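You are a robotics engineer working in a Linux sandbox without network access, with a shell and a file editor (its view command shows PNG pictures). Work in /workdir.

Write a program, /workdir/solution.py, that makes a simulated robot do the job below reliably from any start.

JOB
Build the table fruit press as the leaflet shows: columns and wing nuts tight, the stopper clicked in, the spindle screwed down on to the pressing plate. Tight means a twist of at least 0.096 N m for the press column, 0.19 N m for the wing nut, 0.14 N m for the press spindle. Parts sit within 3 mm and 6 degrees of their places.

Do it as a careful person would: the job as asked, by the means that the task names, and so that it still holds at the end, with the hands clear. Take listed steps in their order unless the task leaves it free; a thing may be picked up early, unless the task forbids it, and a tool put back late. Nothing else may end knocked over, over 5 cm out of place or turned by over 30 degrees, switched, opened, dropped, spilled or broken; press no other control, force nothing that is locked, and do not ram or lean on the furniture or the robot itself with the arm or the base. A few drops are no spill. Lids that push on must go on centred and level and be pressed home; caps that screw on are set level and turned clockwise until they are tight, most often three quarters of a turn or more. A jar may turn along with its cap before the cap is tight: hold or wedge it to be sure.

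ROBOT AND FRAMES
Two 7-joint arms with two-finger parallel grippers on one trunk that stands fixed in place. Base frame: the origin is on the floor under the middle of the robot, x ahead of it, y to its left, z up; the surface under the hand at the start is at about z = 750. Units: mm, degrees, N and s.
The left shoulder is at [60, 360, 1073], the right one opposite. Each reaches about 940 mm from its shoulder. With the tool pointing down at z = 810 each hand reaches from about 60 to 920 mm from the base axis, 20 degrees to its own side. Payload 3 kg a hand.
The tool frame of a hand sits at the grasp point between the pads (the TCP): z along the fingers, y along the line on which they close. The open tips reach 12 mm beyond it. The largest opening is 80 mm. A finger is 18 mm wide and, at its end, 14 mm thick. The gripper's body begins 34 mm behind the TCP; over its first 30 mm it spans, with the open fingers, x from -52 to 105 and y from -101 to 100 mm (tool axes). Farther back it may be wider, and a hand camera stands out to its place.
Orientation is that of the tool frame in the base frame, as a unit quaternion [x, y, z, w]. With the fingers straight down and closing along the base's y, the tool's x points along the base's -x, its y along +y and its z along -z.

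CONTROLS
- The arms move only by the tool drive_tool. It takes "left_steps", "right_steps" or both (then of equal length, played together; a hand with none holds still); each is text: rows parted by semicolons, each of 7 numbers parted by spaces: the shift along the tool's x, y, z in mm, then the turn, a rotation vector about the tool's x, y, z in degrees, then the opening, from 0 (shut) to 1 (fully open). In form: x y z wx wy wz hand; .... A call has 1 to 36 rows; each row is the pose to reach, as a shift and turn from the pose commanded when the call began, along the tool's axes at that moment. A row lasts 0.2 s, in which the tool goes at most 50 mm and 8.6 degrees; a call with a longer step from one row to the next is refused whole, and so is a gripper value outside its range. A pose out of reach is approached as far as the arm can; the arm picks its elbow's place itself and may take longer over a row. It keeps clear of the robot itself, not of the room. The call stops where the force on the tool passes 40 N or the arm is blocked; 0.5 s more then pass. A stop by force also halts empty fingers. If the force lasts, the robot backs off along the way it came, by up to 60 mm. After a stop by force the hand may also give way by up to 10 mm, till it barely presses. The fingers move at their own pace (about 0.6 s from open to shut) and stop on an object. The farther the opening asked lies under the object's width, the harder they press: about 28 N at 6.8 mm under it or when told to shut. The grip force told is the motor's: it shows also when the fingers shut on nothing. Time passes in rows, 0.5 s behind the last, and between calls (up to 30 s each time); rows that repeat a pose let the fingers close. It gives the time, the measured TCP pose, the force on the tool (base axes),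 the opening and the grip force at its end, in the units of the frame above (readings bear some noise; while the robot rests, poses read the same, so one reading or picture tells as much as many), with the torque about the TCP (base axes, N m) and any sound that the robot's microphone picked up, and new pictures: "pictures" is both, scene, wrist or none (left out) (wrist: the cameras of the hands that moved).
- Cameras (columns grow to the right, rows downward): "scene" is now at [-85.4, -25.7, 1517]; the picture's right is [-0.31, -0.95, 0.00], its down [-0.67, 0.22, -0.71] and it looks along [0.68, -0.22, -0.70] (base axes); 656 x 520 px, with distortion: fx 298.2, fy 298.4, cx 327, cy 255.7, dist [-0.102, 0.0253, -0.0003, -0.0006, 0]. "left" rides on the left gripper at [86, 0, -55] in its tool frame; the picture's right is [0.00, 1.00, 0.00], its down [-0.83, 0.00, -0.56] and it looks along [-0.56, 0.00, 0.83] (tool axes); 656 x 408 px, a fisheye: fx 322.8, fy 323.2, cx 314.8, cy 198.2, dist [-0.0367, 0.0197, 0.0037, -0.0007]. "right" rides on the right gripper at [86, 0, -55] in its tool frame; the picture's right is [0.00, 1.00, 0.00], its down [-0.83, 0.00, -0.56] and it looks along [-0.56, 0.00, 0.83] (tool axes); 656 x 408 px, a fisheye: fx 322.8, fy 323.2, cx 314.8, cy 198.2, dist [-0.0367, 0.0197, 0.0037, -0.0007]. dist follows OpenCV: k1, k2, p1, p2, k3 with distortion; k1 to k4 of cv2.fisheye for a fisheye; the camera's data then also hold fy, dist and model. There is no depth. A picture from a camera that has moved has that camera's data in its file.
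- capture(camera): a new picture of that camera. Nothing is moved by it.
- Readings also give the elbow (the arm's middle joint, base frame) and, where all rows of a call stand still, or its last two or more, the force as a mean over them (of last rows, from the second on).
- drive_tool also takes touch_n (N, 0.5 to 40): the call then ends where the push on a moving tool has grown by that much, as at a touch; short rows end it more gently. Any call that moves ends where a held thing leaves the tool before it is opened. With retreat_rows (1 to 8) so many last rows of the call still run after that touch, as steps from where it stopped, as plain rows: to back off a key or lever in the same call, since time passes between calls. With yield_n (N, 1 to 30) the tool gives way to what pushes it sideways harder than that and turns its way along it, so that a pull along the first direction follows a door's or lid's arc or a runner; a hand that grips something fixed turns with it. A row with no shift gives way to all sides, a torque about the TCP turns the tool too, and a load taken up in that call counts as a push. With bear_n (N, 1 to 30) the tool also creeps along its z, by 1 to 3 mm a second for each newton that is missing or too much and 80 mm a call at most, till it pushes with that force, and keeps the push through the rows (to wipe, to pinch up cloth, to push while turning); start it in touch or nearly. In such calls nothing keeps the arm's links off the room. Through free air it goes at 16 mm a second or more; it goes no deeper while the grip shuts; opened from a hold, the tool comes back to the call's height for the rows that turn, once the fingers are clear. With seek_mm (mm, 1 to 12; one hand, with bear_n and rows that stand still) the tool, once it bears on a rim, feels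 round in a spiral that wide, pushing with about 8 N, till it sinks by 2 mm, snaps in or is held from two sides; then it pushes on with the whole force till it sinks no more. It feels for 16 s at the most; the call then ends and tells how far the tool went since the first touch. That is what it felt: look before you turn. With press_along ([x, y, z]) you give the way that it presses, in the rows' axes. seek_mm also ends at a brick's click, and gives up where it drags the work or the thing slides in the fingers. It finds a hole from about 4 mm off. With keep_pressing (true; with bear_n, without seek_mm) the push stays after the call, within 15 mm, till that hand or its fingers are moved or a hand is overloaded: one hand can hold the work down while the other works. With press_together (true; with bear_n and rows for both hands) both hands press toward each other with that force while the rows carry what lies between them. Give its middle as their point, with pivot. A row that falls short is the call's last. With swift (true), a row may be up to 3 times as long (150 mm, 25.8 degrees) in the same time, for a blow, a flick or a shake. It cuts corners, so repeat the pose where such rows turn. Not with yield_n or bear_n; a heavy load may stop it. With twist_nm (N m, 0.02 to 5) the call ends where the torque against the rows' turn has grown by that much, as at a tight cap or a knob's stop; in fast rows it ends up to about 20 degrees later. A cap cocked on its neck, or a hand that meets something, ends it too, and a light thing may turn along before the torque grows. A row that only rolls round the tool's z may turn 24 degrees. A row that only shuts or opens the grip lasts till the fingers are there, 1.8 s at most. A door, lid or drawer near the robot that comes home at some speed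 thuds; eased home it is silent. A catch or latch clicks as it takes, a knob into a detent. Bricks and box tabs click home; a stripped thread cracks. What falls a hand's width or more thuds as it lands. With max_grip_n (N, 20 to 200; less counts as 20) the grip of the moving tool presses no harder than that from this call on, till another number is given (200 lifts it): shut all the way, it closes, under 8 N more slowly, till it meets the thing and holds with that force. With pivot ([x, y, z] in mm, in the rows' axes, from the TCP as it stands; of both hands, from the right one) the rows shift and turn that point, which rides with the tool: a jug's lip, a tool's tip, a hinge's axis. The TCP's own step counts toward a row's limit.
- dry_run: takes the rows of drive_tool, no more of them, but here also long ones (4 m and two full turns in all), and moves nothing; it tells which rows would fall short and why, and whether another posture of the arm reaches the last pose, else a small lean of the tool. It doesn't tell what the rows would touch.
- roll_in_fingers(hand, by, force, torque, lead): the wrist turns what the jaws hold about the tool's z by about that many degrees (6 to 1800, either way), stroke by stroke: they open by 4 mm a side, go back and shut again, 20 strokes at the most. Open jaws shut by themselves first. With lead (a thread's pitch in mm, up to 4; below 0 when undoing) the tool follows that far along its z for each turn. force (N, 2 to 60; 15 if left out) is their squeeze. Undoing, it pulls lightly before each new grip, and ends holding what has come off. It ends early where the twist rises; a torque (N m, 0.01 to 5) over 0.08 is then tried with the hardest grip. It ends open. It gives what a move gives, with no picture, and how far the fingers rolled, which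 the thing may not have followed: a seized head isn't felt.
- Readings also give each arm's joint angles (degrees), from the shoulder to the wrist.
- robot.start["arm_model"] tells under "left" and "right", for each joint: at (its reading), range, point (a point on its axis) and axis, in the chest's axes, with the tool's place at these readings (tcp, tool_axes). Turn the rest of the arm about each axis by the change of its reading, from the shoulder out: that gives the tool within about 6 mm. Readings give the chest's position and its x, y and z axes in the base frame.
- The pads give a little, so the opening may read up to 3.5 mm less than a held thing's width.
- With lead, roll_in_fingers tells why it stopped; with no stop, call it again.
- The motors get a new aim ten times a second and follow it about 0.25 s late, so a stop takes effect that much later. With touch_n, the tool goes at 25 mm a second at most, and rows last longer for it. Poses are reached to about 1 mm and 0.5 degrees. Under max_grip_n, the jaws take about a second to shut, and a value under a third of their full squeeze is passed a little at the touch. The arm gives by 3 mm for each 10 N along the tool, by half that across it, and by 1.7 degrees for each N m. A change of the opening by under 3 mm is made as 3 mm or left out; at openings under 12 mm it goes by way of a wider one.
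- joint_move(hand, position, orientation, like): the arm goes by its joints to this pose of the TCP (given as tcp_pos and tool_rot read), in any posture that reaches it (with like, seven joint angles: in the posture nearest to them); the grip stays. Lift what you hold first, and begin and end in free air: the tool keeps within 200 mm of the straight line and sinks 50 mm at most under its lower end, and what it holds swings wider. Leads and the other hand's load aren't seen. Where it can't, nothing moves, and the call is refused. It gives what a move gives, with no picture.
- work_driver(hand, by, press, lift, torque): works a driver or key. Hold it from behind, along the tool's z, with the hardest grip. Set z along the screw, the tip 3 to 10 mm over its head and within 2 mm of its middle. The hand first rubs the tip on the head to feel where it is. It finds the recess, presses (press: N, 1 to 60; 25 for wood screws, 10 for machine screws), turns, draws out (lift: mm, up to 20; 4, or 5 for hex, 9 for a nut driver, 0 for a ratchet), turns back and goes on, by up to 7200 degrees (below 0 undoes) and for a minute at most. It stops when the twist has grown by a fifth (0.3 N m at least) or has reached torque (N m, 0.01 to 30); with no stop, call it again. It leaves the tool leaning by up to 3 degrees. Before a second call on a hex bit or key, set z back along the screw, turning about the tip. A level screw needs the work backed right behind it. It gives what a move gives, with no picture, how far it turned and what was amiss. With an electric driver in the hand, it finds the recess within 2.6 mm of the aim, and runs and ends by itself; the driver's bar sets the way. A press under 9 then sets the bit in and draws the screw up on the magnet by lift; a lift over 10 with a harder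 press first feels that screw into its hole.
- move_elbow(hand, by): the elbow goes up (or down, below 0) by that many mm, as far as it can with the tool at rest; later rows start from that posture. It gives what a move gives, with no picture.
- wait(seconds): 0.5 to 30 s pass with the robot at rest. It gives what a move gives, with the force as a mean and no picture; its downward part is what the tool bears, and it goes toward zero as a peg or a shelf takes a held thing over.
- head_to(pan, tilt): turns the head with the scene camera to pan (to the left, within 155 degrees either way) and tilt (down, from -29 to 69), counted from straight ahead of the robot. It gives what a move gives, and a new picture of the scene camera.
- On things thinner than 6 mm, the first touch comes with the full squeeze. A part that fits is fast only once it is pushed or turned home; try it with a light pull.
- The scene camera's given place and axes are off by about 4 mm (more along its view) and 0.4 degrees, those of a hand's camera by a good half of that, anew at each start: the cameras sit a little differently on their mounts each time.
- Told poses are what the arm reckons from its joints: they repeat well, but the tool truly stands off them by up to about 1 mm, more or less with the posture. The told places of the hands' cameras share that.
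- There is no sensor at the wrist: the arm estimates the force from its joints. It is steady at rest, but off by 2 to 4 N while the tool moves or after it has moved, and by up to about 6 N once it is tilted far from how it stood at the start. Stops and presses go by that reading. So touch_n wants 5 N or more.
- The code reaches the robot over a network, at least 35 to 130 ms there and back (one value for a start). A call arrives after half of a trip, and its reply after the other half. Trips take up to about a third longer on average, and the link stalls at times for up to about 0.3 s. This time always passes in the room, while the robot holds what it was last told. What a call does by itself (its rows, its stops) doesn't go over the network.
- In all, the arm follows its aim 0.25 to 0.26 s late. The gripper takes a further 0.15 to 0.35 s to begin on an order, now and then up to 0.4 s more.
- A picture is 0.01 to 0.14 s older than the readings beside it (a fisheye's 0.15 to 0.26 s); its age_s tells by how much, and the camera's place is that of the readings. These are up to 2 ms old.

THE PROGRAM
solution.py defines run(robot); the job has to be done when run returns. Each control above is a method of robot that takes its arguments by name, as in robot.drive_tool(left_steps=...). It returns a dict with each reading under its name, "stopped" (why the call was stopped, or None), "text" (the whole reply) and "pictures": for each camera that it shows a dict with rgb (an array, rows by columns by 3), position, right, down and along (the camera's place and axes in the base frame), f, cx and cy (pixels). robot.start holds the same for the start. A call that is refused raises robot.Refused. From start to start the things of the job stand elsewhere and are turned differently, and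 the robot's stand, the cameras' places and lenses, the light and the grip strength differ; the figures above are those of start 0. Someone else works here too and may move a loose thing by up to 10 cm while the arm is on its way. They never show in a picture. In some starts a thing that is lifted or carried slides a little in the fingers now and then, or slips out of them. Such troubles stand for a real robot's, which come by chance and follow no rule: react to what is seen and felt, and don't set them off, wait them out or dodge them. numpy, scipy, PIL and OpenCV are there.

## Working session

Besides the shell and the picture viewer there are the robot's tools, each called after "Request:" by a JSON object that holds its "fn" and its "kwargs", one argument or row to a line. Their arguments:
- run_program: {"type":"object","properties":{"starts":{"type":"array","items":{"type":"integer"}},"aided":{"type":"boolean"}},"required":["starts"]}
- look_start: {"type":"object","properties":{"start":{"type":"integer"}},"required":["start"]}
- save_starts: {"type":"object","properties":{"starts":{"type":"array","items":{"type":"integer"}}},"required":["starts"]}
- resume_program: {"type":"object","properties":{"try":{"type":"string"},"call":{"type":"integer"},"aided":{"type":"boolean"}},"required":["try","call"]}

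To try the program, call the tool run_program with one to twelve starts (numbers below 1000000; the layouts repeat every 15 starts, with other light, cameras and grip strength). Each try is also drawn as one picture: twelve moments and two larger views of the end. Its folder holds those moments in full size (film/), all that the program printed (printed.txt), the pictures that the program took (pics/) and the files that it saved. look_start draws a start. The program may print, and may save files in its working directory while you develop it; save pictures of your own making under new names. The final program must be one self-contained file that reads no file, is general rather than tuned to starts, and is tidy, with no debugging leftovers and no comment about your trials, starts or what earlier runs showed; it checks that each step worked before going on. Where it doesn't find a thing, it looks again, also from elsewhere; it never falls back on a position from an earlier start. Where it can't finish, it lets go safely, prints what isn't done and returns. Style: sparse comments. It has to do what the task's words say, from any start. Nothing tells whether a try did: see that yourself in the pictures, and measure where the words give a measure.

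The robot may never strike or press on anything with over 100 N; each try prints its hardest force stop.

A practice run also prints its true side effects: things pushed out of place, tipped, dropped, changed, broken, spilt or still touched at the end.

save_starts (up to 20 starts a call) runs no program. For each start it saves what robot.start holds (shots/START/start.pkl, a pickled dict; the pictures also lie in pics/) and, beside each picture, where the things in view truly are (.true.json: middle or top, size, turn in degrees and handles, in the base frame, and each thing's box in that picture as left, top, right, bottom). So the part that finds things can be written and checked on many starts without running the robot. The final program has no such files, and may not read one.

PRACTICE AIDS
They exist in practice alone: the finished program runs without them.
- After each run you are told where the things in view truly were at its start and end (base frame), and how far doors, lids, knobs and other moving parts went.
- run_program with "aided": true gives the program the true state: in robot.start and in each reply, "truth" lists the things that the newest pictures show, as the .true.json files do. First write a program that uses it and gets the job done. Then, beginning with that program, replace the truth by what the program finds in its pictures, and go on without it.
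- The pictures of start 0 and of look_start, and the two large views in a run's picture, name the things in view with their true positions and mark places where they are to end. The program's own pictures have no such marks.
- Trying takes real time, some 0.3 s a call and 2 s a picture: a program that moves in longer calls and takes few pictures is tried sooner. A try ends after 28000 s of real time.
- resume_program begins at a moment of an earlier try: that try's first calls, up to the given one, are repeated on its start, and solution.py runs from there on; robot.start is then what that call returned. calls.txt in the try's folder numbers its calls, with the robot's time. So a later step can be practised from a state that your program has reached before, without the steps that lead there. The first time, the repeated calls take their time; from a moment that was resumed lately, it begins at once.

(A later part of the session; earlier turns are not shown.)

```bash
cd /workdir; cat src/50_job.py
```

```text
# ---------------------------------------------------------------- the job

SURVEY = {'right': [(170, -20), (130, -190), (130, -360), (20, -470), (-90, -350), (-90, -190), (-130, -20)],
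          'left': [(-50, 280), (-100, 150), (130, 130), (130, 330), (-50, 300)]}
PECKS = [(0, 0), (0, 1.3), (0, -1.3), (1.2, 0), (-1.2, 0), (1.2, 1.5), (-1.2, 1.5), (-1.2, -1.5), (1.2, -1.5),
         (0, 2.8), (0, -2.8)]
SPIRAL = [0.56 * np.sqrt(k) * heading(137.5 * k)[:2] for k in range(20)]
DROOP = 0.15  # How far a load may sag, for each millimetre that it reaches beyond the fingers.
PATIENCE = 2400  # Seconds after which no new try is begun.


class Job:
    def __init__(self, robot):
        self.robot = robot
        self.right, self.left = self.arms = Arm(robot, 'right'), Arm(robot, 'left')
        self.base, self.board, self.leaflet = None, None, Thing(LEAFLET, None)
        self.fixed, self.parts = [], []

    def things(self, *but):
        return [thing for thing in self.fixed + self.parts if thing.pose is not None and thing not in but]

    # Moving and looking

    def park(self, arm):
        if norm((arm.pose - arm.home)[:3, 3]) > 30:
            self.go(arm, arm.home, arm.opening)

    def go(self, arm, goal, opening, then=()):
        """Goes up, across and down, as high as the things on the way ask for, in a posture that also suits what follows."""
        points = np.r_[tips(max(opening, arm.opening, arm.gap)), BODY][::2]
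        if arm.load:
            held = carry(arm.hold, arm.load.shape.points[::3])
            points = np.r_[points, held + DROOP * np.outer(norm(held[:, :2], axis=1), Z)]
        pace, relief = (45, 15) if arm.load else (70, 19), Relief(self.things())
        for unwound in (False, True):
            if unwound or not arm.load and not arm.elbow_is_up():
                arm.unwind()
            up, over = overpass(arm, arm.aim, goal, relief, points)
            way = [up, over, goal, *then]
            if passes(arm, arm.joints, way, relief) < len(way) or not arm.can_pass(way):
                continue
            rising = arm.steps(arm.aim, [up, up], *pace) if up[2, 3] > arm.aim[2, 3] + 2 else []
            poses = arm.steps(up, [over, over, goal] if over[2, 3] > goal[2, 3] + 2 else [goal], *pace) + [goal] * 2
            if arm.drive(rising + poses, [arm.opening] * len(rising) + [opening] * len(poses), 8, swift=True):
                miss = inverse(arm.aim) @ arm.pose
                arm.aim = arm.aim @ nudge(0.5 * np.r_[miss[:3, 3], rotvec(miss[:3, :3])])
                return
            if arm.stopped:
                arm.shift(25 * Z)
                break
        arm.shun(goal)
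        raise Trouble('the %s arm did not get there' % arm.side)

    def travel(self, arm, goal, opening, then=()):
        self.park(self.left if arm is self.right else self.right)
        self.go(arm, goal, opening, then)

    def look(self, target, count=1, distance=200, arms=None, earlier=()):
        """Views of a point from several sides."""
        views, relief = [], Relief(self.things())
        for _ in range(count):
            choices = [(*viewpoint(arm, target, distance, relief, [*earlier, *views]), arm) for arm in arms or self.arms]
            cost, pose, arm = min(choices, key=lambda one: one[0] + norm((one[1] - one[2].pose)[:3, 3]) / 300)
            if np.isfinite(cost):
                self.travel(arm, pose, 80)
                views.append(arm.view())
        return views

    def survey(self, arm, earlier=()):
        views = []
        for x, y in SURVEY[arm.side]:
            target = carry(self.board.pose, (x, y, 8))
            near = [view for view in [*earlier, *views] if norm(view.project(target) - view.centre) < 60]
            views += self.look(target, 1, 250, [arm], near)
        return views

    # Finding things

    def lay_out(self, board):
        """Puts down what the kit has at set places on its board."""
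        self.board = Thing(BOARD, board)
        self.fixed = [self.base, self.board, self.leaflet, Thing(LABEL, board), Thing(TABLE, board @ frame((-174, 0, -12)))]
        homes = {'column': PINS[:2], 'slat': SLOTS[::-1], 'bar': [RISERS], 'nut': [None] * 2}
        self.parts = [Part(kind, None if home is None else board @ home)
                      for kind in KINDS.values() for home in homes.get(kind.name, [None])]

    def find_bench(self):
        picture = self.robot.start['pictures']['scene']
        for pan in (-10, -35, 15, None):
            scene = View(picture)
            at, score = red_disc(scene, 795)
            if score > 0.5:
                break
            if pan is None:
                raise Trouble('the base of the press is not in sight')
            for arm in self.arms:
                self.park(arm)
            picture = self.robot.head_to(pan=pan, tilt=45)['pictures']['scene']
        self.base = Thing(BASE, frame((*at[:2], 762)))
        self.lay_out(self.base.pose)
        self.measure_leaflet(self.base.pose @ frame((265, 0, -12)), [scene], 24,
                             grid(np.arange(-70, 71, 10), np.arange(-400, 401, 10)), 8)

    def measure_leaflet(self, pose, views, degrees, shifts, blur):
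        others = self.things(self.leaflet)
        for view in views:
            view.explain(others)
        pose = slide(LEAFLET, [spun(pose, Z, a) for a in range(-degrees, degrees + 1, 3)], shifts, views, blur)
        self.leaflet.pose = fit(LEAFLET, pose, views, others, (15, 15, 0.1, 0.1, 0.1, 4), pose, (10, 8, 6, 4, 3))

    def measure_base(self):
        """Finds the base and the mounting error of the right hand's camera together."""
        views = []
        for _ in range(3):
            views += self.look(carry(self.base.pose, 30 * Z), 4, 235, [self.right], views)
            find_fingers(views)
            for view in views:
                view.explain([])
            turns = [spun(self.base.pose, Z, a) for a in range(-8, 9, 4)]
            pose = slide(BASE, turns, grid(*[np.arange(-40, 41, 4)] * 2), views, 4)
            spread = (10, 10, 8, 0.01, 0.01, 5)
            pose = fit(BASE, pose, views, [], spread, pose, (8, 6, 4), None, 500)
            pose = fit(BASE, pose, views, [], spread, pose, (4, 3, 3, 2, 2), LENS_SPREAD, 500)
            if agreement(BASE, pose, views, []) > 0.2:
                self.base, self.right.lens = Thing(BASE, pose), inverse(views[0].told) @ views[0].pose
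                self.lay_out(pose)
                return views
        raise Trouble('the base of the press is not clear to see')

    def take_stock(self):
        self.find_bench()
        views = self.measure_base() + self.survey(self.right)
        board = self.board.pose
        self.lay_out(fit(BOARD, board, views, self.things(self.board), (1.5, 1.5, 0.01, 0.01, 0.01, 1), board, most=800))
        lefts = self.survey(self.left)
        find_fingers(lefts)
        board = self.board.pose
        self.lay_out(fit(BOARD, board, lefts, self.things(self.board), (0.5, 0.5, 0.3, 0.01, 0.01, 0.1), board,
                         (6, 4, 3, 2, 2), LENS_SPREAD, 800))
        self.left.lens = inverse(lefts[0].told) @ lefts[0].pose
        views += lefts
        self.measure_leaflet(self.leaflet.pose, views, 6, grid(np.arange(-70, 71, 5), np.arange(-30, 31, 5)), 5)
        for name in ('hoop', 'plate', 'spindle', 'nut', 'stopper'):
            for part in self.of_kind(name):
                score, pose = locate(part.kind, views, self.things())
                part.pose = pose if score > 0.6 * part.kind.least else None
                if score < part.kind.least + 0.03:
                    self.attempt(self.find, part)

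    def of_kind(self, name):
        return [part for part in self.parts if part.kind.name == name]

    def find(self, part):
        """Looks closely at a part where it was last, and else searches the table for it."""
        kind, surveys, found = part.kind, [], [(0, None, [])]
        if part.pose is not None:
            part.last_seen, part.hints = part.middle, [*part.hints, part.pose]
        part.in_stand, last = False, part.last_seen
        for search in range(4):
            near = last
            if search % 2 or last is None:
                surveys += self.survey(self.right, surveys) + self.survey(self.left, surveys)
                pose = locate(kind, surveys[-12:], self.things(part))[1]
                near = None if pose is None else carry(pose, kind.shape.middle)
            if near is not None:
                found.append(self.close_in(part, near))
            score, pose, views = best_of(found)
            if score > kind.least * (1 - 0.13 * search):
                part.pose, part.views, part.hints = pose, views, []
                part.seat = self.seat_under(part)
                return
        part.pose = None
        raise Trouble('it is not to be found')

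    def close_in(self, part, near):
        """How well close views show a part near a point, less a little for the way that it has come; its pose; the views."""
        kind, views, hints = part.kind, [], part.hints
        for _ in range(3):
            views = views[-2:] + self.look(near, 2, earlier=views)
            score, pose = locate(kind, views, self.things(part), near, hints)
            middle = near if pose is None else carry(pose, kind.shape.middle)
            score -= 0 if part.last_seen is None else min(norm(middle - part.last_seen) / 3000, 0.04)
            elsewhere = score > 0.7 * kind.least and norm(middle - near) > 30
            if not elsewhere and (score > kind.least + 0.05 or len(views) > 2):
                break
            if score > 0.7 * kind.least:
                near, hints = middle, [*part.hints, pose]
        return score, pose, views

    def seat_under(self, part):
        """The free seat in which a part stands, if any."""
        goals = places(part.kind, self.base, part.kind.seats, self.things(part))
        return next((goal for goal in goals if norm((self.base.pose @ goal.local - part.pose)[:2, 3]) < 3
                     and abs(rotvec((inverse(self.base.pose @ goal.local) @ part.pose)[:3, :3])[2]) < 9
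                     and self.sits(part, goal, False)), None)

    def sits(self, part, goal, home):
        """Whether a part's pose is that of its seat: right home, or else on the way there."""
        seat, kind = self.base.pose @ goal.local, part.kind
        height, lean = (part.pose - seat)[2, 3] + kind.travel, norm(between(part.pose[:3, 2], seat[:3, 2]))
        turned = 0 if kind.rounded or kind.thread else wrap(bearing(part.pose[:3, 0]) - bearing(seat[:3, 0]), 180)
        slack = 0 if home else kind.travel + 1 + 3 * (kind.shape is STOPPER)
        return (-3.5 < height < 2.2 + slack and lean < (4.5 if home or not slack > 1 else 12) and abs(turned) < 5
                and norm((part.pose - seat)[:2, 3]) < (2.5 if home else 4))

    def inspect(self, part, views):
        """Sets the pose of a part that was put in its seat to what the views show; tells whether they show it."""
        seat, kind = self.base.pose @ part.seat.local, part.kind
        pose = frame((*seat[:2, 3], part.pose[2, 3]), turn(Z, bearing(part.pose[:3, 0])))
        rivals = [pose] + [spun(pose, heading(a), lean) for lean in (5, 10, 18) for a in range(0, 360, 45)]
        if not kind.rounded:
            rivals += [spun(pose, Z, a) for a in (range(-90, 90, 5) if kind.thread else range(-20, 21, 4))]
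        if part.shape is BAR:
            rivals += [spun(pose, Z, a, (0, y, 0)) for a in range(-24, 25) for y in (-105, 105)]
        rises, others = np.outer(np.arange(-6, part.seat.depth + 8, 1.5), Z), self.things(part)
        for view in views:
            view.explain(others)
        fits = [fit(part.shape, start, views, others, (0.5, 0.5, 2, 1.5, 1.5, 3), frame(pose[:3, 3]), (5, 3, 2, 2))
                for start in (pose, slide(part.shape, rivals, rises, views, 0.8))]
        score, found = best_of((agreement(part.shape, one, views, others) - price, one) for one, price in zip(fits, (0, 0.06)))
        seen = score > min(0.5 * kind.least, 0.12) and (found - seat)[2, 3] > -3 - kind.travel
        part.pose = found if seen else pose
        return seen

    # Carrying parts

    def plan(self, part, later=None, **options):
        """The next leg for a part, one that the arm is known to get through."""
        now, leg, shunned = self.things(part), None, [list(arm.shunned) for arm in self.arms]
        for _ in range(8):
            leg = route(self.arms, part, self.base, self.board, now, later or now, **options)
            snag = leg and self.rehearse(leg, Relief(now))
            if snag is None:
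                break
            leg.arm.shun(snag, 30)
            leg = None
        self.right.shunned, self.left.shunned = shunned
        return leg

    def rehearse(self, leg, relief):
        """The end of a leg that the arm would not get to, if any. It is unwound where that helps."""
        arm = leg.arm
        self.park(self.left if arm is self.right else self.right)
        take, leave = leg.source @ leg.grasp.pose, leg.goal.host.pose @ leg.goal.local @ leg.grasp.pose
        way = [*overpass(arm, arm.aim, take @ BACK, relief, BODY[::4]), take @ BACK, take,
               *overpass(arm, take, leave, relief, BODY[::4]), leave, arm.in_reach(leave @ BACK)]
        if not arm.elbow_is_up() or passes(arm, arm.joints, way, relief) < len(way):
            count = 1 + passes(arm, READY, way[1:], relief)
            if count < len(way):
                return leave if count > 4 else take
            arm.unwind()
        return None if arm.can_pass(way[1:]) else leave if arm.can_pass(way[1:5]) else take

    def pick(self, part, leg):
        arm, grasp = leg.arm, leg.grasp
        taking = inverse(part.pose) @ leg.source @ grasp.pose
        self.travel(arm, part.pose @ taking @ BACK, grasp.opening, [part.pose @ taking])
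        view, others = arm.view(), self.things(part)
        spread = (1.5, 1.5, 0.01, 1.5, 1.5, 2) if part.in_stand else (2, 2, 0.01, 0.01, 0.01, 4)
        reaches = (14, 10, 7, 4, 3, 2) if part.in_stand else (6, 4, 3, 2)
        pose = fit(part.shape, part.pose, [view] + part.views, others, spread, frame(part.pose[:3, 3]), reaches)
        if not view.still_shows(Thing(part.shape, pose), others) and norm(part.middle - part.doubted) > 4:
            part.doubted = part.middle
            raise Trouble('it is no longer where it was')
        part.pose, tool = pose, pose @ taking
        self.lower_round(arm, tool, grasp)
        arm.shut(grasp.width - 6 if grasp.rough else 80)
        askew = arm.stopped or not -4 < arm.gap - grasp.width < 2.5
        if askew:
            arm.shun(tool)
            if arm.stopped or not (grasp.rough and part.shape in (NUT, STOPPER) and 2 < arm.gap < grasp.opening - 1):
                arm.fingers(grasp.opening)
                raise Trouble('the fingers did not shut on it')
            grasp = grasp._replace(width=arm.gap)
        slip = inverse(arm.pose) @ tool
        arm.hold = nudge(np.r_[slip[:3, 3] * [1, 0, 1], rotvec(slip[:3, :3]) * Y]) @ inverse(grasp.pose)
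< truncated lines 279-407 >
...h only slips when it is overturned, needs more of that until it has had all its turns.
        """
        thread, seat = part.kind.thread, self.base.pose @ part.seat.local
        grip = seat[:3, 3] + (part.kind.grips[0].point[2] + 3.3) * Z
        arm.load, part.pose = None, arm.pose @ arm.hold
        off = arm.pose[:3, 3] - grip + thread.sunk(turned) * Z
        if tilt(arm.aim @ frame(rot=DOWN)) > 1.5 or norm(off[:2]) > 1.5 or off[2] > 4:
            arm.fingers(thread.opening)
            arm.move(upright(grip - thread.sunk(turned) * Z, arm.split(arm.aim)[6]))
        for _ in range(45):
            before = arm.posture(arm.aim)[2]
            room = before + thread.stroke / 2
            if room < 25:
                self.wind_back(arm, part, grip - thread.sunk(turned) * Z)
                continue
            late = part.proof > 0 or turned + room > thread.degrees - 330
            angle = 10 if part.proof and not part.kind.rounded else room - 7 * late
            twists = self.stroke(arm, thread, angle, thread.sunk(turned + angle) - thread.sunk(turned), late)
            turned += before - arm.posture(arm.aim)[2]
            missed = arm.gap < part.kind.grips[0].width - 3
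            arm.fingers(thread.opening)
            part.pose = frame(seat[:3, 3] - thread.sunk(turned) * Z, turn(Z, bearing((arm.pose @ arm.hold)[:3, 0])))
            if twists and not missed:
                twist = np.mean([thread.limit if twist is None else twist - arm.twist for twist in twists])
                part.proof = max(0, part.proof + twist - thread.loose)
            part.fast = part.proof > (0.8 if part.kind.rounded and turned < thread.degrees else 0.2)
            if part.fast or missed or turned > thread.degrees + 1100:
                break
        self.back_off(arm)
        if not part.fast:
            raise Trouble('it does not get tight')

    @staticmethod
    def stroke(arm, thread, angle, sink, late):
        """Grips and turns. Late in the thread, or after a stop, a slow bit follows.

        Gives the twists read then, with None for a stop at the limit.
        """
        poses = [arm.aim] * (3 if arm.opening else 0) + arm.rolled(arm.aim, angle, sink, 15 if late else 23.5)
        free = arm.drive(poses, [0] * len(poses), 8, swift=True, twist_nm=thread.limit)
        if not free and not any(word in arm.stopped for word in ('torque', 'twist')):
            raise Trouble('the hand was stopped while it turned')
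        if free and not late:
            return []
        twists = [None] if not free else [arm.twist] if angle > 40 else []
        arm.drive(arm.rolled(arm.aim, 7, 0, 2.5), [0] * 3, 8, twist_nm=0.8)
        return twists + [arm.twist]

    @staticmethod
    def wind_back(arm, part, grip):
        thread = part.kind.thread
        if not arm.opening:
            arm.fingers(thread.opening)
        back = thread.stroke / 2 - arm.posture(arm.aim)[2] if part.kind.rounded else thread.stroke
        poses = arm.rolled(arm.aim, -back, 0, 23.5)
        end = upright(grip, arm.split(poses[-1])[6])
        poses = [moved(pose, thread.lift * Z) for pose in [arm.aim] * 2 + poses + [end]] if thread.lift else poses[:-1]
        if not arm.drive(poses + [end], [thread.opening] * (len(poses) + 1), 8, swift=True):
            raise Trouble('the hand was stopped while it went back')

    def best_hand(self, part, at, yaws, opening):
        """The best placed arm, if any, and its pose for fingers that point down at a part."""
        relief = Relief(self.things(part))
        tools = np.array([upright(at, yaw) for yaw in yaws])
        checks = [(tips(opening), 2, 1, np.inf), (BODY, 9, 5, np.inf)]
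        costs = np.array([charge(strain(arm, tools, relief, 35), tools, relief, checks)
                          + abs(arm.posture(tools)[2] - arm.posture(arm.aim)[2]) / 400
                          + norm(arm.pose[:3, 3] - at) / 300 for arm in self.arms])
        side, yaw = np.unravel_index(costs.argmin(), costs.shape)
        return self.arms[side] if costs.min() < np.inf else None, tools[yaw]

    def reach_for(self, part, at, yaws, opening):
        arm, tool = self.best_hand(part, at, yaws, opening)
        if not arm:
            raise Trouble('no hand gets at it')
        self.travel(arm, tool @ frame(-22 * Z), opening)
        return arm, tool

    def screw_on(self, part):
        """Takes up a part again that is on its thread but not yet tight."""
        seat = self.base.pose @ part.seat.local
        at = np.r_[seat[:2, 3], part.pose[2, 3] + part.kind.grips[0].point[2] + 3.3]
        yaws = bearing(part.pose[:3, 0]) + np.arange(0, 360, 15 if part.kind.rounded else 180)
        arm, tool = self.reach_for(part, at, yaws, part.kind.thread.opening)
        if arm.feel((tool - arm.pose)[:3, 3], 7):
            raise Trouble('the fingers met something')
        arm.hold = inverse(arm.pose) @ part.pose
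        self.screw(arm, part, part.kind.thread.degrees * np.clip((seat - part.pose)[2, 3] / part.kind.thread.travel, 0, 1))

    def click_in(self, part):
        """Presses on the stopper with the shut fingers, harder and harder, till it clicks."""
        top = carry(self.base.pose @ part.seat.local, 38.4 * Z)
        arm, tool = self.reach_for(part, top + 12 * Z, range(0, 360, 15), 0)
        arm.feel((tool - arm.pose)[:3, 3] - 6 * Z, 7)
        for newtons in (14, 22, 30):
            if not arm.clicked:
                arm.bear(newtons)
        if not arm.clicked:
            arm.shift(-6 * Z, step=1)
        arm.aim = arm.pose
        self.back_off(arm)
        arm.fingers(60)
        part.proof += 1
        part.fast = arm.clicked or part.proof > 2
        if not part.fast:
            part.seat = None
            raise Trouble('no click was heard')

    # Seeing it through

    def advance(self, part):
        """Does the next thing that a part needs."""
        if not part.seat:
            self.make_ready(part)
        if not part.seat:
            for arm in self.arms:
                arm.clicked = False
            leg = self.plan(part)
            self.transfer(part, leg) if leg else self.clear_round(part)
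        while part.seat and not part.done:
            part.fast |= part.shape is STOPPER and any(arm.clicked for arm in self.arms)
            ready = part.fast or not (part.kind.thread or part.shape is STOPPER)
            if self.confirm(part, ready):
                part.done = ready
                if not ready:
                    self.screw_on(part) if part.kind.thread else self.click_in(part)
                continue
            part.fast, part.proof = False, 0
            if not self.sits(part, part.seat, False) or not part.kind.thread:
                part.seat = None
            raise Trouble('it does not sit right')

    def make_ready(self, part):
        """Finds a loose part. A nut that lies on one wing is tipped on to both, where it can be gripped safely."""
        if not part.in_stand:
            self.find(part)
        for _ in range(3):
            if not on_one_wing(part):
                return
            out = heading(bearing(part.pose[:3, 2]))
            arm, tool = self.best_hand(part, part.middle + 18.5 * out + 8.2 * Z, bearing(out) + np.array([0, 180]), 22)
            if not arm:
                return
            self.travel(arm, tool @ BACK, 22)
            arm.move(moved(tool, 14 * Z - 7 * out), rest=2)
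            arm.feel(8.5 * out - 17 * Z, 5, 2.5)
            self.back_off(arm)
            part.pose = spun(part.pose, X, 34 * np.sign(part.pose[2, 1]), NUT.middle)
            self.find(part)

    def confirm(self, part, home):
        """Whether a part sits in its seat, as seen from where the hand is or, in doubt, from two more sides."""
        arm = min(self.arms, key=lambda one: norm(one.pose[:3, 3] - part.middle))
        views, pose = [arm.view()], part.pose
        if self.inspect(part, views) and self.sits(part, part.seat, home):
            return True
        part.pose = pose
        views += self.look(part.middle, 2, 170, earlier=views)
        return self.inspect(part, views) and self.sits(part, part.seat, home)

    def within_reach(self, part, *gone):
        rest = self.things(part, *gone)
        return route(self.arms, part, self.base, self.board, rest, rest)

    def clear_round(self, part):
        """Moves away a loose part that keeps the hands from this one, or slides this one out, or opens the ring of slats."""
        loose = [other for other in self.parts if other is not part and other.pose is not None and not other.seat]
        for other in sorted(loose, key=lambda one: norm(one.middle - part.middle) - one.shape.radius)[:4]:
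            if self.within_reach(part, other):
                return self.set_aside(other, away_from=part.middle)
        way = draw_out(self.arms, part, Relief(self.things(part)))
        self.drag(part, *way) if way else self.open_ring(part)

    def open_ring(self, part):
        """Takes out as few slats as give a hand room to get at a part, and moves that part."""
        slats = [slat for slat in self.of_kind('slat') if slat.done and not self.of_kind('hoop')[0].seat]
        if not slats or not self.within_reach(part, *slats):
            raise Trouble('no hand gets at it')
        for slat in sorted(slats, key=lambda one: norm(one.middle - part.middle)):
            if self.within_reach(part, *(one for one in slats if one is not slat)):
                slats.remove(slat)
        for slat in slats:
            slat.seat, slat.done, slat.in_stand = None, False, True
            self.set_aside(slat)
        self.set_aside(part)

    def drag(self, part, arm, start, end):
        self.travel(arm, start @ BACK, 0, [start, end])
        arm.shun(start)
        arm.move(moved(start, 8 * Z))
        arm.feel(-14 * Z, step=2.5)
        arm.bear(6, end[:3, 3] - start[:3, 3])
        arm.aim = arm.pose
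        arm.shift(8 * Z)
        self.back_off(arm)
        part.hints, part.pose = [part.pose], moved(part.pose, (end - start)[:3, 3])

    def set_aside(self, part, **options):
        self.make_ready(part)
        leg = self.plan(part, direct=False, **options)
        if not leg:
            raise Trouble('the %s can not be moved' % part.kind.name)
        self.transfer(part, leg)

    def make_room(self):
        """Lays parts down elsewhere that no hand would get at once the press has grown."""
        built = []
        for part in self.parts:
            if part.pose is not None and part.shape not in (COLUMN, SLAT):
                later = self.fixed + built + [one for one in self.parts[len(built) + 1:] if one.pose is not None]
                for _ in range(3):
                    leg = route(self.arms, part, self.base, self.board, later, later)
                    if not built or leg and leg.cost < 19 and not on_one_wing(part):
                        break
                    self.attempt(self.set_aside, part, later=later)
                    if part.pose is None:
                        break
            seats = places(part.kind, self.base, part.kind.seats, built)
            built.append(Thing(part.shape, self.base.pose @ seats[0].local))

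    def attempt(self, step, part, **options):
        """Tries a step; after trouble the hands are left empty and clear."""
        try:
            step(part, **options)
        except Exception as trouble:
            print('%s: %s' % (part.kind.name, trouble))
            part.in_stand = False
            for arm in self.arms:
                self.free_hand(arm)

    def free_hand(self, arm):
        for put_away in (self.lay_down, functools.partial(self.lay_down, in_stand=False), self.lower_here):
            part = arm.load
            try:
                if part:
                    arm.check_load()
                    put_away(arm)
            except Dropped:
                part.last_seen, arm.load = carry(arm.pose @ arm.hold, part.shape.middle), None
                part.last_seen[2] = min(part.last_seen[2], Relief(self.things()).height(part.last_seen, 5) + 15)
            except Exception as trouble:
                print('%s, while laying it down: %s' % (part.kind.name, trouble))
        if arm.pose[2, 3] < 1050:
            arm.aim = arm.pose
            arm.fingers(min(80, arm.gap + 14) if arm.opening == 0 else arm.opening)
            self.back_off(arm)

    def lower_here(self, arm):
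        arm.aim = arm.pose
        arm.feel(-max(1, 3 - Relief(self.fixed).rise(carry(arm.pose @ arm.hold, arm.load.shape.points))) * Z)
        self.let_go(arm)

    def lay_down(self, arm, in_stand=True):
        """Puts what a hand holds where it can be taken up again."""
        kind, things = arm.load.kind, self.things()
        relief, down = Relief(things), downward(arm.load.hints[0])
        goals = stands(kind, self.board, things) if in_stand else []
        for rest, _ in kind.rests:
            rest = nearest_rest(kind, rest, down)
            bare = sorted(spots(kind, rest, self.board, relief, arm.pose[:3, 3]), key=lambda goal: goal.cost)
            goals += [goal._replace(cost=goal.cost + 3) for goal in leaning(kind, bare[:1000], down)]
        poses = np.array([goal.host.pose @ goal.local for goal in goals])
        costs = prices(arm, [arm.grasp], poses, True, relief, 30)[0] + [goal.cost for goal in goals]
        if not np.isfinite(costs.min()):
            raise Trouble('there is no room for it')
        goal = goals[costs.argmin()]
        self.put(arm, goal)
        self.let_go(arm, goal)

    def mount(self):
        """Mounts the parts kind by kind; one that gives trouble waits till the others of its kind are in."""
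        while todo := [part for part in self.parts if not part.done]:
            part = min((part for part in todo if part.kind is todo[0].kind), key=lambda one: one.tries // 3)
            if part.tries == 12 or max(arm.time for arm in self.arms) > PATIENCE:
                raise Trouble('the %s could not be mounted' % part.kind.name)
            part.tries += 1
            self.attempt(self.advance, part)

    def review(self):
        """A last look at the whole press. The hoop hides and holds the slats."""
        views = self.look(carry(self.base.pose, 110 * Z), 4, 230)
        for part in self.parts:
            if part.shape is not SLAT and self.inspect(part, views):
                part.done = self.sits(part, part.seat, False)


def run(robot):
    job = Job(robot)
    try:
        job.take_stock()
        job.make_room()
        job.mount()
        job.review()
    except Exception as trouble:
        print('Stopped:', trouble)
    for arm in job.arms:
        try:
            job.park(arm)
        except (Trouble, robot.Refused) as trouble:
            print('Not parked:', trouble)
    undone = [part.kind.name for part in job.parts if not part.done] if job.parts else list(KINDS)
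    print('Not done: ' + ', '.join(undone) if undone else 'The press is built.')
```

```bash
cd /workdir; sed -n 276,412p src/50_job.py
```

```text
            grasp = grasp._replace(width=arm.gap)
        slip = inverse(arm.pose) @ tool
        arm.hold = nudge(np.r_[slip[:3, 3] * [1, 0, 1], rotvec(slip[:3, :3]) * Y]) @ inverse(grasp.pose)
        arm.load, arm.grasp, arm.first_hold = part, grasp, arm.hold
        part.pose, part.hints, part.views = None, [pose], []
        part.in_stand, part.fast, part.proof = False, False, 0
        arm.shift(24 * Z, step=12)
        if askew:
            raise Trouble('it turned in the fingers')

    def lower_round(self, arm, tool, grasp):
        """Brings the open fingers to a pose; for a low grip, down to just over the ground."""
        arm.move(tool @ frame(-24 * Z))
        if arm.feel((tool - arm.pose)[:3, 3], 7):
            if norm((tool - arm.pose)[:3, 3]) > 2.5:
                arm.shun(tool)
                raise Trouble('the fingers met something')
            arm.shift(0.7 * Z)
        elif grasp.short and Relief(self.fixed).rise(carry(tool, tips(grasp.opening))) > -3.5:
            arm.shift((0.2 if arm.feel(-7 * Z, step=2.5) else 7) * Z)

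    def see_load(self, arm, goal, price):
        """Looks whether the part has slid in the fingers, and where its goal is; tells how much that changed."""
        view, host, shape = arm.view(), goal.host, arm.load.shape
        before = (host.pose @ goal.local - arm.pose @ arm.hold)[:3, 3]
        by_its_stud = shape is COLUMN and arm.gap < 12
        sinks = np.arange(7, 38, 0.5) if by_its_stud else np.arange(-1.5, 13.1, 0.5)
        pose = slid(shape, arm.pose @ arm.first_hold, arm.pose @ frame(3 * Z), view, self.things(), sinks, price)
        arm.hold = inverse(arm.pose) @ pose
        if goal.depth:
            host.pose = fit(host.shape, host.first_pose, [view], self.things(host) + [Thing(shape, pose)],
                            (1.5, 1.5, 0.01, 0.01, 0.01, 0.7), host.pose, (6, 4, 3, 2), most=600)
        return norm((host.pose @ goal.local - pose)[:3, 3] - before)

    @staticmethod
    def above(arm, goal, height, aside=(0, 0)):
        """The tool pose that holds the part this high over its goal."""
        return moved(goal.host.pose @ goal.local @ frame((*aside, 0)), height * Z) @ inverse(arm.hold)

    @staticmethod
    def left_to_go(arm, goal):
        return (arm.pose @ arm.hold - goal.host.pose @ goal.local)[2, 3]

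    @staticmethod
    def seek(arm):
        """Feels round for the way in; where it finds it tells how the part lies in the fingers."""
        before = arm.pose
        arm.bear(8, seek_mm=3)
        back = (before - arm.pose)[:3, 3]
        if back[2] > 3:
            arm.first_hold = inverse(before) @ moved(before @ arm.first_hold, back * [1, 1, 0])

    def enter(self, arm, goal):
        """Lowers the part into its goal, feeling for the way in; tells whether it went in."""
        kind = arm.load.kind
        if not goal.depth:
            arm.move(self.above(arm, goal, 6))
            return arm.feel(-22 * Z)
        pecks = {STOPPER: SPIRAL, SLAT: PECKS}.get(kind.shape)
        height, sill, rim = goal.depth + 3, min(0.6 * goal.depth, goal.depth - 3.5), 0
        for aside in pecks or PECKS[:1] * 2:
            arm.align(self.above(arm, goal, height, aside), arm.hold[:3, 3])
            touched = arm.feel(-(height + 6) * Z, step=3 if kind.shape is STOPPER else 4.5)
            if touched and not pecks and sill < self.left_to_go(arm, goal) < goal.depth + 6:
                rim = self.left_to_go(arm, goal)
                self.seek(arm)
            left = self.left_to_go(arm, goal)
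            if left < -3 or left > goal.depth + 10:
                break
            if touched and left < sill + 2 * (left < rim - 3):
                if kind.shape is STOPPER and goal.host is self.base:
                    arm.feel(-8 * Z, 20, 3)
                elif left > 1.5:
                    arm.feel(-(left + 4) * Z, 10)
                return True
            rim = max(rim, left)
            height = 2.5 + (max(left, goal.depth) if kind.shape is STOPPER else left)
        return False

    def put(self, arm, goal):
        cloud = carry(goal.host.pose @ goal.local, arm.load.shape.points)
        low = goal.depth + 10
        high = max(low, Relief(self.things()).rise(cloud, 9) + 10) + 25 * (arm.load.shape is COLUMN)
        self.travel(arm, self.above(arm, goal, high), 0, [self.above(arm, goal, 0)])
        for price, slack in ((0.09, 4.5), (0.04, 4.5), (0.02, np.inf)):
            for _ in range(4):
                change = self.see_load(arm, goal, price)
                if change < 2.5 and self.left_to_go(arm, goal) < low + 15:
                    break
                if change > 2.5:
                    arm.move(self.above(arm, goal, max(low, self.left_to_go(arm, goal))), rest=2)
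                else:
                    arm.move(self.above(arm, goal, self.left_to_go(arm, goal)))
                    if not arm.move(self.above(arm, goal, low), rest=2):
                        raise Trouble('it caught on the way down')
            if self.enter(arm, goal) and (not goal.depth or self.left_to_go(arm, goal) < slack):
                return
            back = self.above(arm, goal, max(low, self.left_to_go(arm, goal) + 4))
            arm.move(moved(back, (arm.aim - back)[:3, 3] * [1, 1, 0]), rest=2)
        raise Trouble('it does not go in')

    def let_go(self, arm, goal=None):
        part = arm.load
        part.pose = goal.host.pose @ goal.local if goal and goal.depth else arm.pose @ arm.hold
        part.in_stand = bool(goal and goal.depth and goal.host is self.board)
        arm.load = None
        arm.fingers(arm.grasp.opening)
        self.back_off(arm)

    @staticmethod
    def back_off(arm):
        arm.move(arm.in_reach(arm.aim @ BACK), rest=2)

    def transfer(self, part, leg):
        arm, goal = leg.arm, leg.goal
        self.pick(part, leg)
        part.hints.append(goal.host.pose @ goal.local)
        self.put(arm, goal)
        part.hints = []
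        if goal.host is self.base:
            part.seat = goal
            if part.kind.thread:
                return self.screw(arm, part)
        self.let_go(arm, goal)

    # Fastening

    def screw(self, arm, part, turned=0):
        """Turns a part that sits on its thread, stroke by stroke, till it is tight.

        The wrist reads twists roughly, so what they exceed a loose part's by is summed up as `proof`.
        A smooth part, which only slips when it is overturned, needs more of that until it has had all its turns.
        """
        thread, seat = part.kind.thread, self.base.pose @ part.seat.local
        grip = seat[:3, 3] + (part.kind.grips[0].point[2] + 3.3) * Z
        arm.load, part.pose = None, arm.pose @ arm.hold
        off = arm.pose[:3, 3] - grip + thread.sunk(turned) * Z
```

```bash
cd /workdir; cat src/35_world.py
```

```text
# ---------------------------------------------------------------- the kit

MOST_LEAN = 63


class Grip:
    """Where the middle of the pads meets a part. With no `axis` they may close from any side of it.

    A `rough` grip serves only to lay the part down elsewhere. Where the axis slopes by less than `level` degrees,
    the pads close level instead. The fingers may lean by `lean` degrees.
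    """

    def __init__(self, point, axis, width, cost=0.0, rough=False, level=0, lean=MOST_LEAN):
        self.point, self.axis, self.width = np.array(point, float), axis, width
        self.cost, self.rough, self.level, self.lean = cost, rough, level, lean


class Thread:
    """How far a part sinks and turns till it is tight, and the way of the fingers between strokes.

    `loose` is the twist that the wrist may read while the part runs freely; a stroke stops at `limit`.
    """

    def __init__(self, travel, degrees, loose, limit, stroke, opening, lift=0):
        self.travel, self.degrees, self.loose, self.limit = travel, degrees, loose, limit
        self.stroke, self.opening, self.lift = stroke, opening, lift

    def sunk(self, turned):
        return self.travel * min(1, turned / self.degrees)


class Kind:
    """A kind of part.

    `rests` are the ways in which it can lie, each with the turn after which it looks the same. `seats` are its
    places on the base and `stands` those on the board, each with the depth by which it enters them.
    """

    def __init__(self, name, shape, rests, grips, seats, stands=(), rounded=False, thread=None, least=0.24):
        self.name, self.shape, self.rests, self.grips = name, shape, rests, grips
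        self.seats, self.stands, self.rounded, self.thread, self.least = seats, stands, rounded, thread, least
        self.travel = thread.travel if thread else 0


class Part(Thing):
    """A part; its pose is None while it is held or lost. `hints` are poses in which it may have been left."""

    def __init__(self, kind, pose=None):
        super().__init__(kind.shape, pose)
        self.kind, self.in_stand = kind, pose is not None
        self.seat, self.proof, self.fast, self.done, self.tries = None, 0, False, False, 0
        self.last_seen, self.doubted, self.hints, self.views = None, np.zeros(3), [], []


LEVEL = np.eye(3)
PINS = [frame((x, y, 0)) for x, y in ((-15, -190), (50, -190), (-90, -270), (-90, -340))]
RISERS = frame((150, 0, 10))
KINDS = {kind.name: kind for kind in (
    Kind('stopper', STOPPER, [(turn(X, 86), 360), (turn(X, 180), 0)],
         [Grip((0, 0, 31.5), None, 17.5), Grip((0, 0, 34), None, 17.5, 0.4), Grip((0, 0, 36), None, 17.5, 1.2),
          Grip((0, 0, 24), None, 17, 1, rough=True), Grip((0, 0, 13), None, 15.4, 1, rough=True),
          Grip((0, 0, 19.2), Z, 38.4, 2, rough=True)],
         seats=[(frame((-71, 0, 18.5)), 5.8)], stands=[(frame((-90, -190, 5.3)), 7)], rounded=True),
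    Kind('column', COLUMN, [(LEVEL, 0), (SIDEWAYS, 360)],
         [Grip((0, 0, 94), None, 15.7), Grip((0, 0, 75), None, 15.7, rough=True)],
         seats=[(frame((0, y, 40)), 9.5) for y in (-105, 105)], stands=[(pin, 8) for pin in PINS],
         rounded=True, thread=Thread(4, 1050, 0.06, 0.25, 270, 25), least=0.18),
    Kind('slat', SLAT, [(turn(Y, 90), 180), (SIDEWAYS, 180), (LEVEL, 180)],
         [Grip((0, 0, 78), X, 8.4)] + [Grip((0, 0, z), axis, width, (92 - z) / 20, rough=True)
                                       for z in (76, 66, 44) for axis, width in ((X, 8.4), (Y, 22.6))],
         seats=[(moved(pocket, 24 * Z), 16) for pocket in POCKETS], stands=[(slot, 13.5) for slot in SLOTS], least=0.34),
    Kind('hoop', HOOP, [(LEVEL, 180)],
         [Grip((x, 0, 13), Y, 13.6) for x in (-70, 70)]
         + [Grip(53 * heading(a) + 13 * Z, heading(a), 15.5, 2, rough=True) for a in (45, 90, 135, 225, 270, 315)],
         seats=[(frame((0, 0, 93)), 16)], least=0.3),
    Kind('plate', PLATE, [(LEVEL, 0), (turn(X, 107), 360)],
         [Grip((0, 0, 84), None, 27.8), Grip((0, 0, 90), None, 27.8, 0.5), Grip((0, 0, 55), None, 27.8, 1, rough=True)],
         seats=[(frame((0, 0, 24)), 16)], rounded=True, least=0.3),
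    Kind('bar', BAR, [(LEVEL, 180), (turn(Y, 90), 360)],
         [Grip((0, 0, 13), X, 30), Grip((0, 25, 9), Z, 18, 2, rough=True)]
         + [Grip((0, y, 13), X, 30, abs(y) / 30, rough=abs(y) > 80) for y in (-100, -72, 72, 100)],
         seats=[(frame((0, 0, 133)), 30)], least=0.4),
    Kind('nut', NUT, [(LEVEL, 180), (turn(X, 124), 360), *[(SIDEWAYS @ turn(Z, a), 360) for a in (-19, 19)]],
         [Grip((0, 0, 10.7), Y, 16.1), Grip((0, 0, 14.5), X, 38.4, 1, rough=True, level=11)]
         + [Grip((x, 0, 11), turn(Y, -1.3 * x) @ X, 27.5, rough=True, level=30, lean=10) for x in (-5.5, 5.5)]
         + [Grip((x, 0, 17), Y, 3.5, 3, rough=True) for x in (-18.5, 18.5)],
         seats=[(frame((0, y, 157.7)), 5.3) for y in (-105, 105)], thread=Thread(6.7, 2190, 0.22, 0.45, 180, 51)),
    Kind('spindle', SPINDLE, [(turn(X, 86), 360), (turn(X, 180), 180)],
         [Grip((0, 0, 72), Y, 19.5)] + [Grip((0, 0, z), None, 11.5, (44 - z) / 9, rough=True) for z in (44, 38, 28, 18)]
         + [Grip((x, 0, 71.7), axis, 9.6, 3, rough=True) for x in (-28, 28) for axis in (Y, Z)],
         seats=[(frame((0, 0, 136)), 19)], stands=[(frame((-15, -305, 2)), 24)],
         thread=Thread(13, 1400, 0.18, 0.45, 180, 32, 22), least=0.28))}


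# ---------------------------------------------------------------- the table top

@functools.lru_cache(48)
def footprint(shape, pose_bytes):
    """The top of a shape, in tenths of a millimetre, as pieces of a height map."""
    pose, patches = np.frombuffer(pose_bytes).reshape(4, 4), []
    for points, planes in zip(shape.pieces, shape.planes @ inverse(pose)):
        cells = carry(pose, points)[:, :2] - Relief.CORNER
        low = np.clip(cells.min(0) - 5, 0, Relief.SIZE).astype(int)
        high = np.clip(cells.max(0) + 6, 0, Relief.SIZE).astype(int)
        x, y = (np.arange(low[k], high[k], dtype=np.float32) + Relief.CORNER[k] for k in (0, 1))
        top, bottom = np.inf, -np.inf
        for a, b, c, d in np.unique(planes, axis=0).tolist():
            level = -(a * x[:, None] + b * y + d) / (c if abs(c) > 1e-4 else 1e-4)
            top, bottom = (np.minimum(top, level), bottom) if c > -1e-4 else (top, np.maximum(bottom, level))
        patches.append((np.s_[low[0]:high[0], low[1]:high[1]], np.where(top >= bottom, 10 * top + 0.5, 0).astype(np.int16)))
    return patches


class Relief:
    """A height map of things, which can be read with the things widened or narrowed."""
    CORNER, SIZE = (370, -920), (830, 1640)

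    def __init__(self, things):
        self.maps = {0: np.zeros(self.SIZE, np.int16)}
        for thing in things:
            for cells, top in footprint(thing.shape, thing.pose.tobytes()):
                np.maximum(self.maps[0][cells], top, out=self.maps[0][cells])

    def height(self, points, widen=0):
        if widen not in self.maps:
            form = cv2.MORPH_ELLIPSE if abs(widen) < 10 else cv2.MORPH_RECT
            kernel = cv2.getStructuringElement(form, (2 * abs(widen) + 1,) * 2)
            self.maps[widen] = (cv2.dilate if widen > 0 else cv2.erode)(self.maps[0], kernel)
        x, y = (np.clip(points[..., k] - (self.CORNER[k] - 0.5), 0, self.SIZE[k] - 1).astype(np.int32) for k in (0, 1))
        return self.maps[widen].take(x * self.SIZE[1] + y) * np.float32(0.1)

    def rise(self, points, widen=0):
        """How far the points have to rise to be clear."""
        return (self.height(points, widen) - points[..., 2]).max(-1)


def oddness(views, table, skipped, points):
    """How thickly unexplained edges lie about each point, in the views that show it against the table."""
    levels = [np.full(len(points), np.nan)]
    for view in views:
        uv, distance = view.project(points), norm(points - view.eye, axis=1)
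        bare = view.cover(table, 0) & ~view.hidden & ~view.cover(skipped, 2)
        shown = view.inside(uv, 12) & bare[view.cell(uv)] & (distance < 480)
        dense = cv2.GaussianBlur((view.strange & bare).astype(np.float32), (0, 0), 9)
        levels.append(np.where(shown, np.minimum(dense[view.cell(uv)], 0.1), np.nan))
    count = np.isfinite(levels).sum(0)
    return (np.nansum(np.sqrt(levels), 0) / (count + 0.5)) ** 2


def attitudes(kind, at, ground, odd):
    """How a part may be turned that rests near a point; if `odd`, when it leans on something."""
    if odd:
        return [turn(Z, yaw) @ turn(X, lean) @ turn(Z, roll) for yaw in range(0, 360, 15) for lean in range(18, 163, 18)
                for roll in range(0, 1 if kind.rounded else 180, 45)]
    radius, leans = kind.shape.radius, [LEVEL]
    around = np.array([heading(a) for a in range(0, 360, 30)])
    slope = np.clip(ground.height(at + 0.8 * radius * around), at[2] - 14, at[2] + 14) @ around
    if norm(slope) > 8:
        leans += [turn(unit(np.cross(slope, Z)), share * np.degrees(12 / radius)) for share in (0.4, 0.8, 1.2)]
    return [lean @ turn(Z, yaw) @ rest for rest, period in kind.rests for lean in leans for yaw in range(0, max(period, 1), 12)]


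def guesses(shape, at, rots, views, ground):
    """For each attitude, the likeliest pose near a point with the shape on the ground; the best first."""
    step = 1.2 + shape.radius / 17
    shifts, found = grid(*[step * np.arange(-7, 8)] * 2), []
    for rot in rots:
        pose = frame(at - rot @ shape.middle, rot)
        points = carry(pose, shape.points[::len(shape.points) // 80 + 1])
        rise = ground.rise(points + shifts[:, None], -3)
        scores = sweep(shape, moved(pose, np.median(rise) * Z), shifts + np.outer(rise - np.median(rise), Z), views, 0.7 * step)
        best = scores.argmax()
        found.append((scores[best], moved(pose, shifts[best] + rise[best] * Z)))
    return sorted(found, key=lambda guess: -guess[0])


def anneal(shape, pose, views, ground):
    """The likeliest pose near this one with the shape on the ground, leaning or not, by a shrinking cloud of tries."""
    chance, scatter = np.random.default_rng(0), np.diag([4.0, 4, 1, 11, 11, 8]) ** 2
    for blur in np.geomspace(2 + shape.radius / 30, 0.5, 16):
        changes, middle = chance.multivariate_normal(np.zeros(6), scatter, 400), carry(pose, shape.middle)
        rise = ground.rise(displaced(carry(pose, shape.points[::len(shape.points) // 250 + 1]), changes, middle), -1)
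        changes[:, 2] += rise - np.clip(rise, -2, 1.5)
        best = changes[np.argsort(-sweep(shape, pose, changes, views, blur, 200))[:40]]
        scatter = (scatter + best.T @ best / len(best)) / 2
        pose = frame(middle) @ nudge(best.mean(0)) @ frame(-middle) @ pose
    return pose


def nearest_rest(kind, rest, down):
    """A way to rest, spun about the part's axis to come nearest to how it rests now."""
    return max((rest @ turn(Z, a) for a in range(0, 360, 3 if kind.rounded else 180)), key=lambda rot: -rot[2] @ down)


def rested(kind, pose, ground):
    """The nearest pose in which a part lies on level ground."""
    down = downward(pose)
    rest = max((nearest_rest(kind, rest, down) for rest, _ in kind.rests), key=lambda rot: -rot[2] @ down)
    pose = spun(pose, between(-rest[2], down), 1, kind.shape.middle)
    return moved(pose, ground.rise(carry(pose, kind.shape.points), -2) * Z)


def settle(kind, pose, views, things, spread, rough=True):
    """Fits a part. Gives the agreement and the pose."""
    shape = kind.shape
    pivot = frame(carry(pose, shape.middle), turn(Z, bearing(pose[:3, 2])))
    if rough:
        pose = fit(shape, pose, views, things, spread, pivot, (7, 5, 4, 3))
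        if not kind.rounded and tilt(pose) < 30:
            pose = slide(shape, [spun(pose, Z, a) for a in range(0, 180, 5)], np.zeros((1, 3)), views, 1.2)
    pose = fit(shape, pose, views, things, spread, pivot, (4, 3, 2, 2) if rough else (2, 2))
    taken = any(norm(carry(pose, shape.middle) - thing.middle) < 9 for thing in things if thing.shape is shape)
    return 0 if taken else agreement(shape, pose, views, things), pose


def propped(shape, pose, things):
    """Whether a shape touches something that stands above the ground under it."""
    points = carry(pose, shape.points)
    heights = Relief(things).height(points, 2)
    return ((heights > points[:, 2] - 1.5) & (heights > heights.min() + 2)).any()


def polish(kind, pose, views, things, ground):
    """Fits a part as lying level and, in doubt, as leaning."""
    shape = kind.shape
    best = settle(kind, rested(kind, pose, ground), views, things, (4, 4, 0.01, 4 if shape is SPINDLE else 0.01, 0.01, 10))
    if best[0] < kind.least + 0.05 or shape is SPINDLE or np.ptp(ground.height(carry(best[1], shape.points))) > 1:
        for start in (pose, best[1]):
            score, found = settle(kind, anneal(shape, start, views, ground), views, things, (2, 2, 2, 3, 3, 3), False)
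            price = 0.01 if shape is SPINDLE else 0.04 if propped(shape, found, things) else 0.15
            best = best_of([best, (score - price, found)])
    score, pose = best
    rise = ground.rise(carry(pose, shape.points), -2)
    return score * (ground.height(carry(pose, shape.middle)) > 0), moved(pose, rise * Z) if abs(rise) < 2.5 else pose


def oddities(views, things, ground, shape, near):
    """The places where unexplained edges lie thickest, on all the table or near a point."""
    points = grid(np.arange(380, 1150, 5), np.arange(-890, 690, 5))
    points[:, 2] = ground.height(points, 6)
    points = points[(points[:, 2] > 0) & (Relief([t for t in things if t.shape is LEAFLET]).height(points, 12) == 0)]
    if near is not None:
        points = points[norm((points - near)[:, :2], axis=1) < 160]
    skipped = [thing for thing in things if isinstance(thing, Part) and (near is None or not thing.done)]
    heat, found = oddness(views, [thing for thing in things if thing.shape is TABLE], skipped, points + 8 * Z), []
    while len(found) < 14 and heat.max(initial=0) > 0.004:
        at = points[heat.argmax()]
        for _ in range(3):
            close = norm((points - at)[:, :2], axis=1) < 1.2 * shape.radius
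            at = heat[close] ** 2 @ points[close] / (heat[close] ** 2).sum()
        heat[heat.argmax()] = 0
        heat[norm((points - at)[:, :2], axis=1) < 8 + 0.6 * shape.radius] = 0
        found.append(np.r_[at[:2], ground.height(at)])
    return found


def locate(kind, views, things, near=None, hints=()):
    """How well the views show a part that is not among the things, and in which pose."""
    for view in views:
        view.explain(things)
    shape, best = kind.shape, (0, None)
    ground = Relief([thing for thing in things if not isinstance(thing, Part) or thing.done])
    for hint in hints:
        sunk = ground.rise(carry(hint, shape.points), -2)
        if abs(sunk) > 3:
            best = best_of([best, settle(kind, hint, views, things, (1.5, 1.5, 1, 2, 2, 4))])
        if sunk <= 3:
            best = best_of([best, polish(kind, hint, views, things, ground)])
    peaks = oddities(views, things, ground, shape, near)
    likeliest = [] if near is None else peaks[:2] + sorted(peaks[2:], key=lambda at: norm(at - near))[:1]
    for at, odd in [(at, False) for at in peaks] + [(at, True) for at in likeliest]:
        if best[0] > kind.least + 0.09:
            break
        sharp = sorted((view for view in views if view.shows(at + 8 * Z)), key=lambda view: norm(view.eye - at))[:4]
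        for score, pose in guesses(shape, at, attitudes(kind, at, ground, odd), sharp, ground)[:3]:
            if score > 0.5 * kind.least and best[0] < kind.least + 0.15:
                best = best_of([best, polish(kind, pose, sharp, things, ground)])
    return best
```

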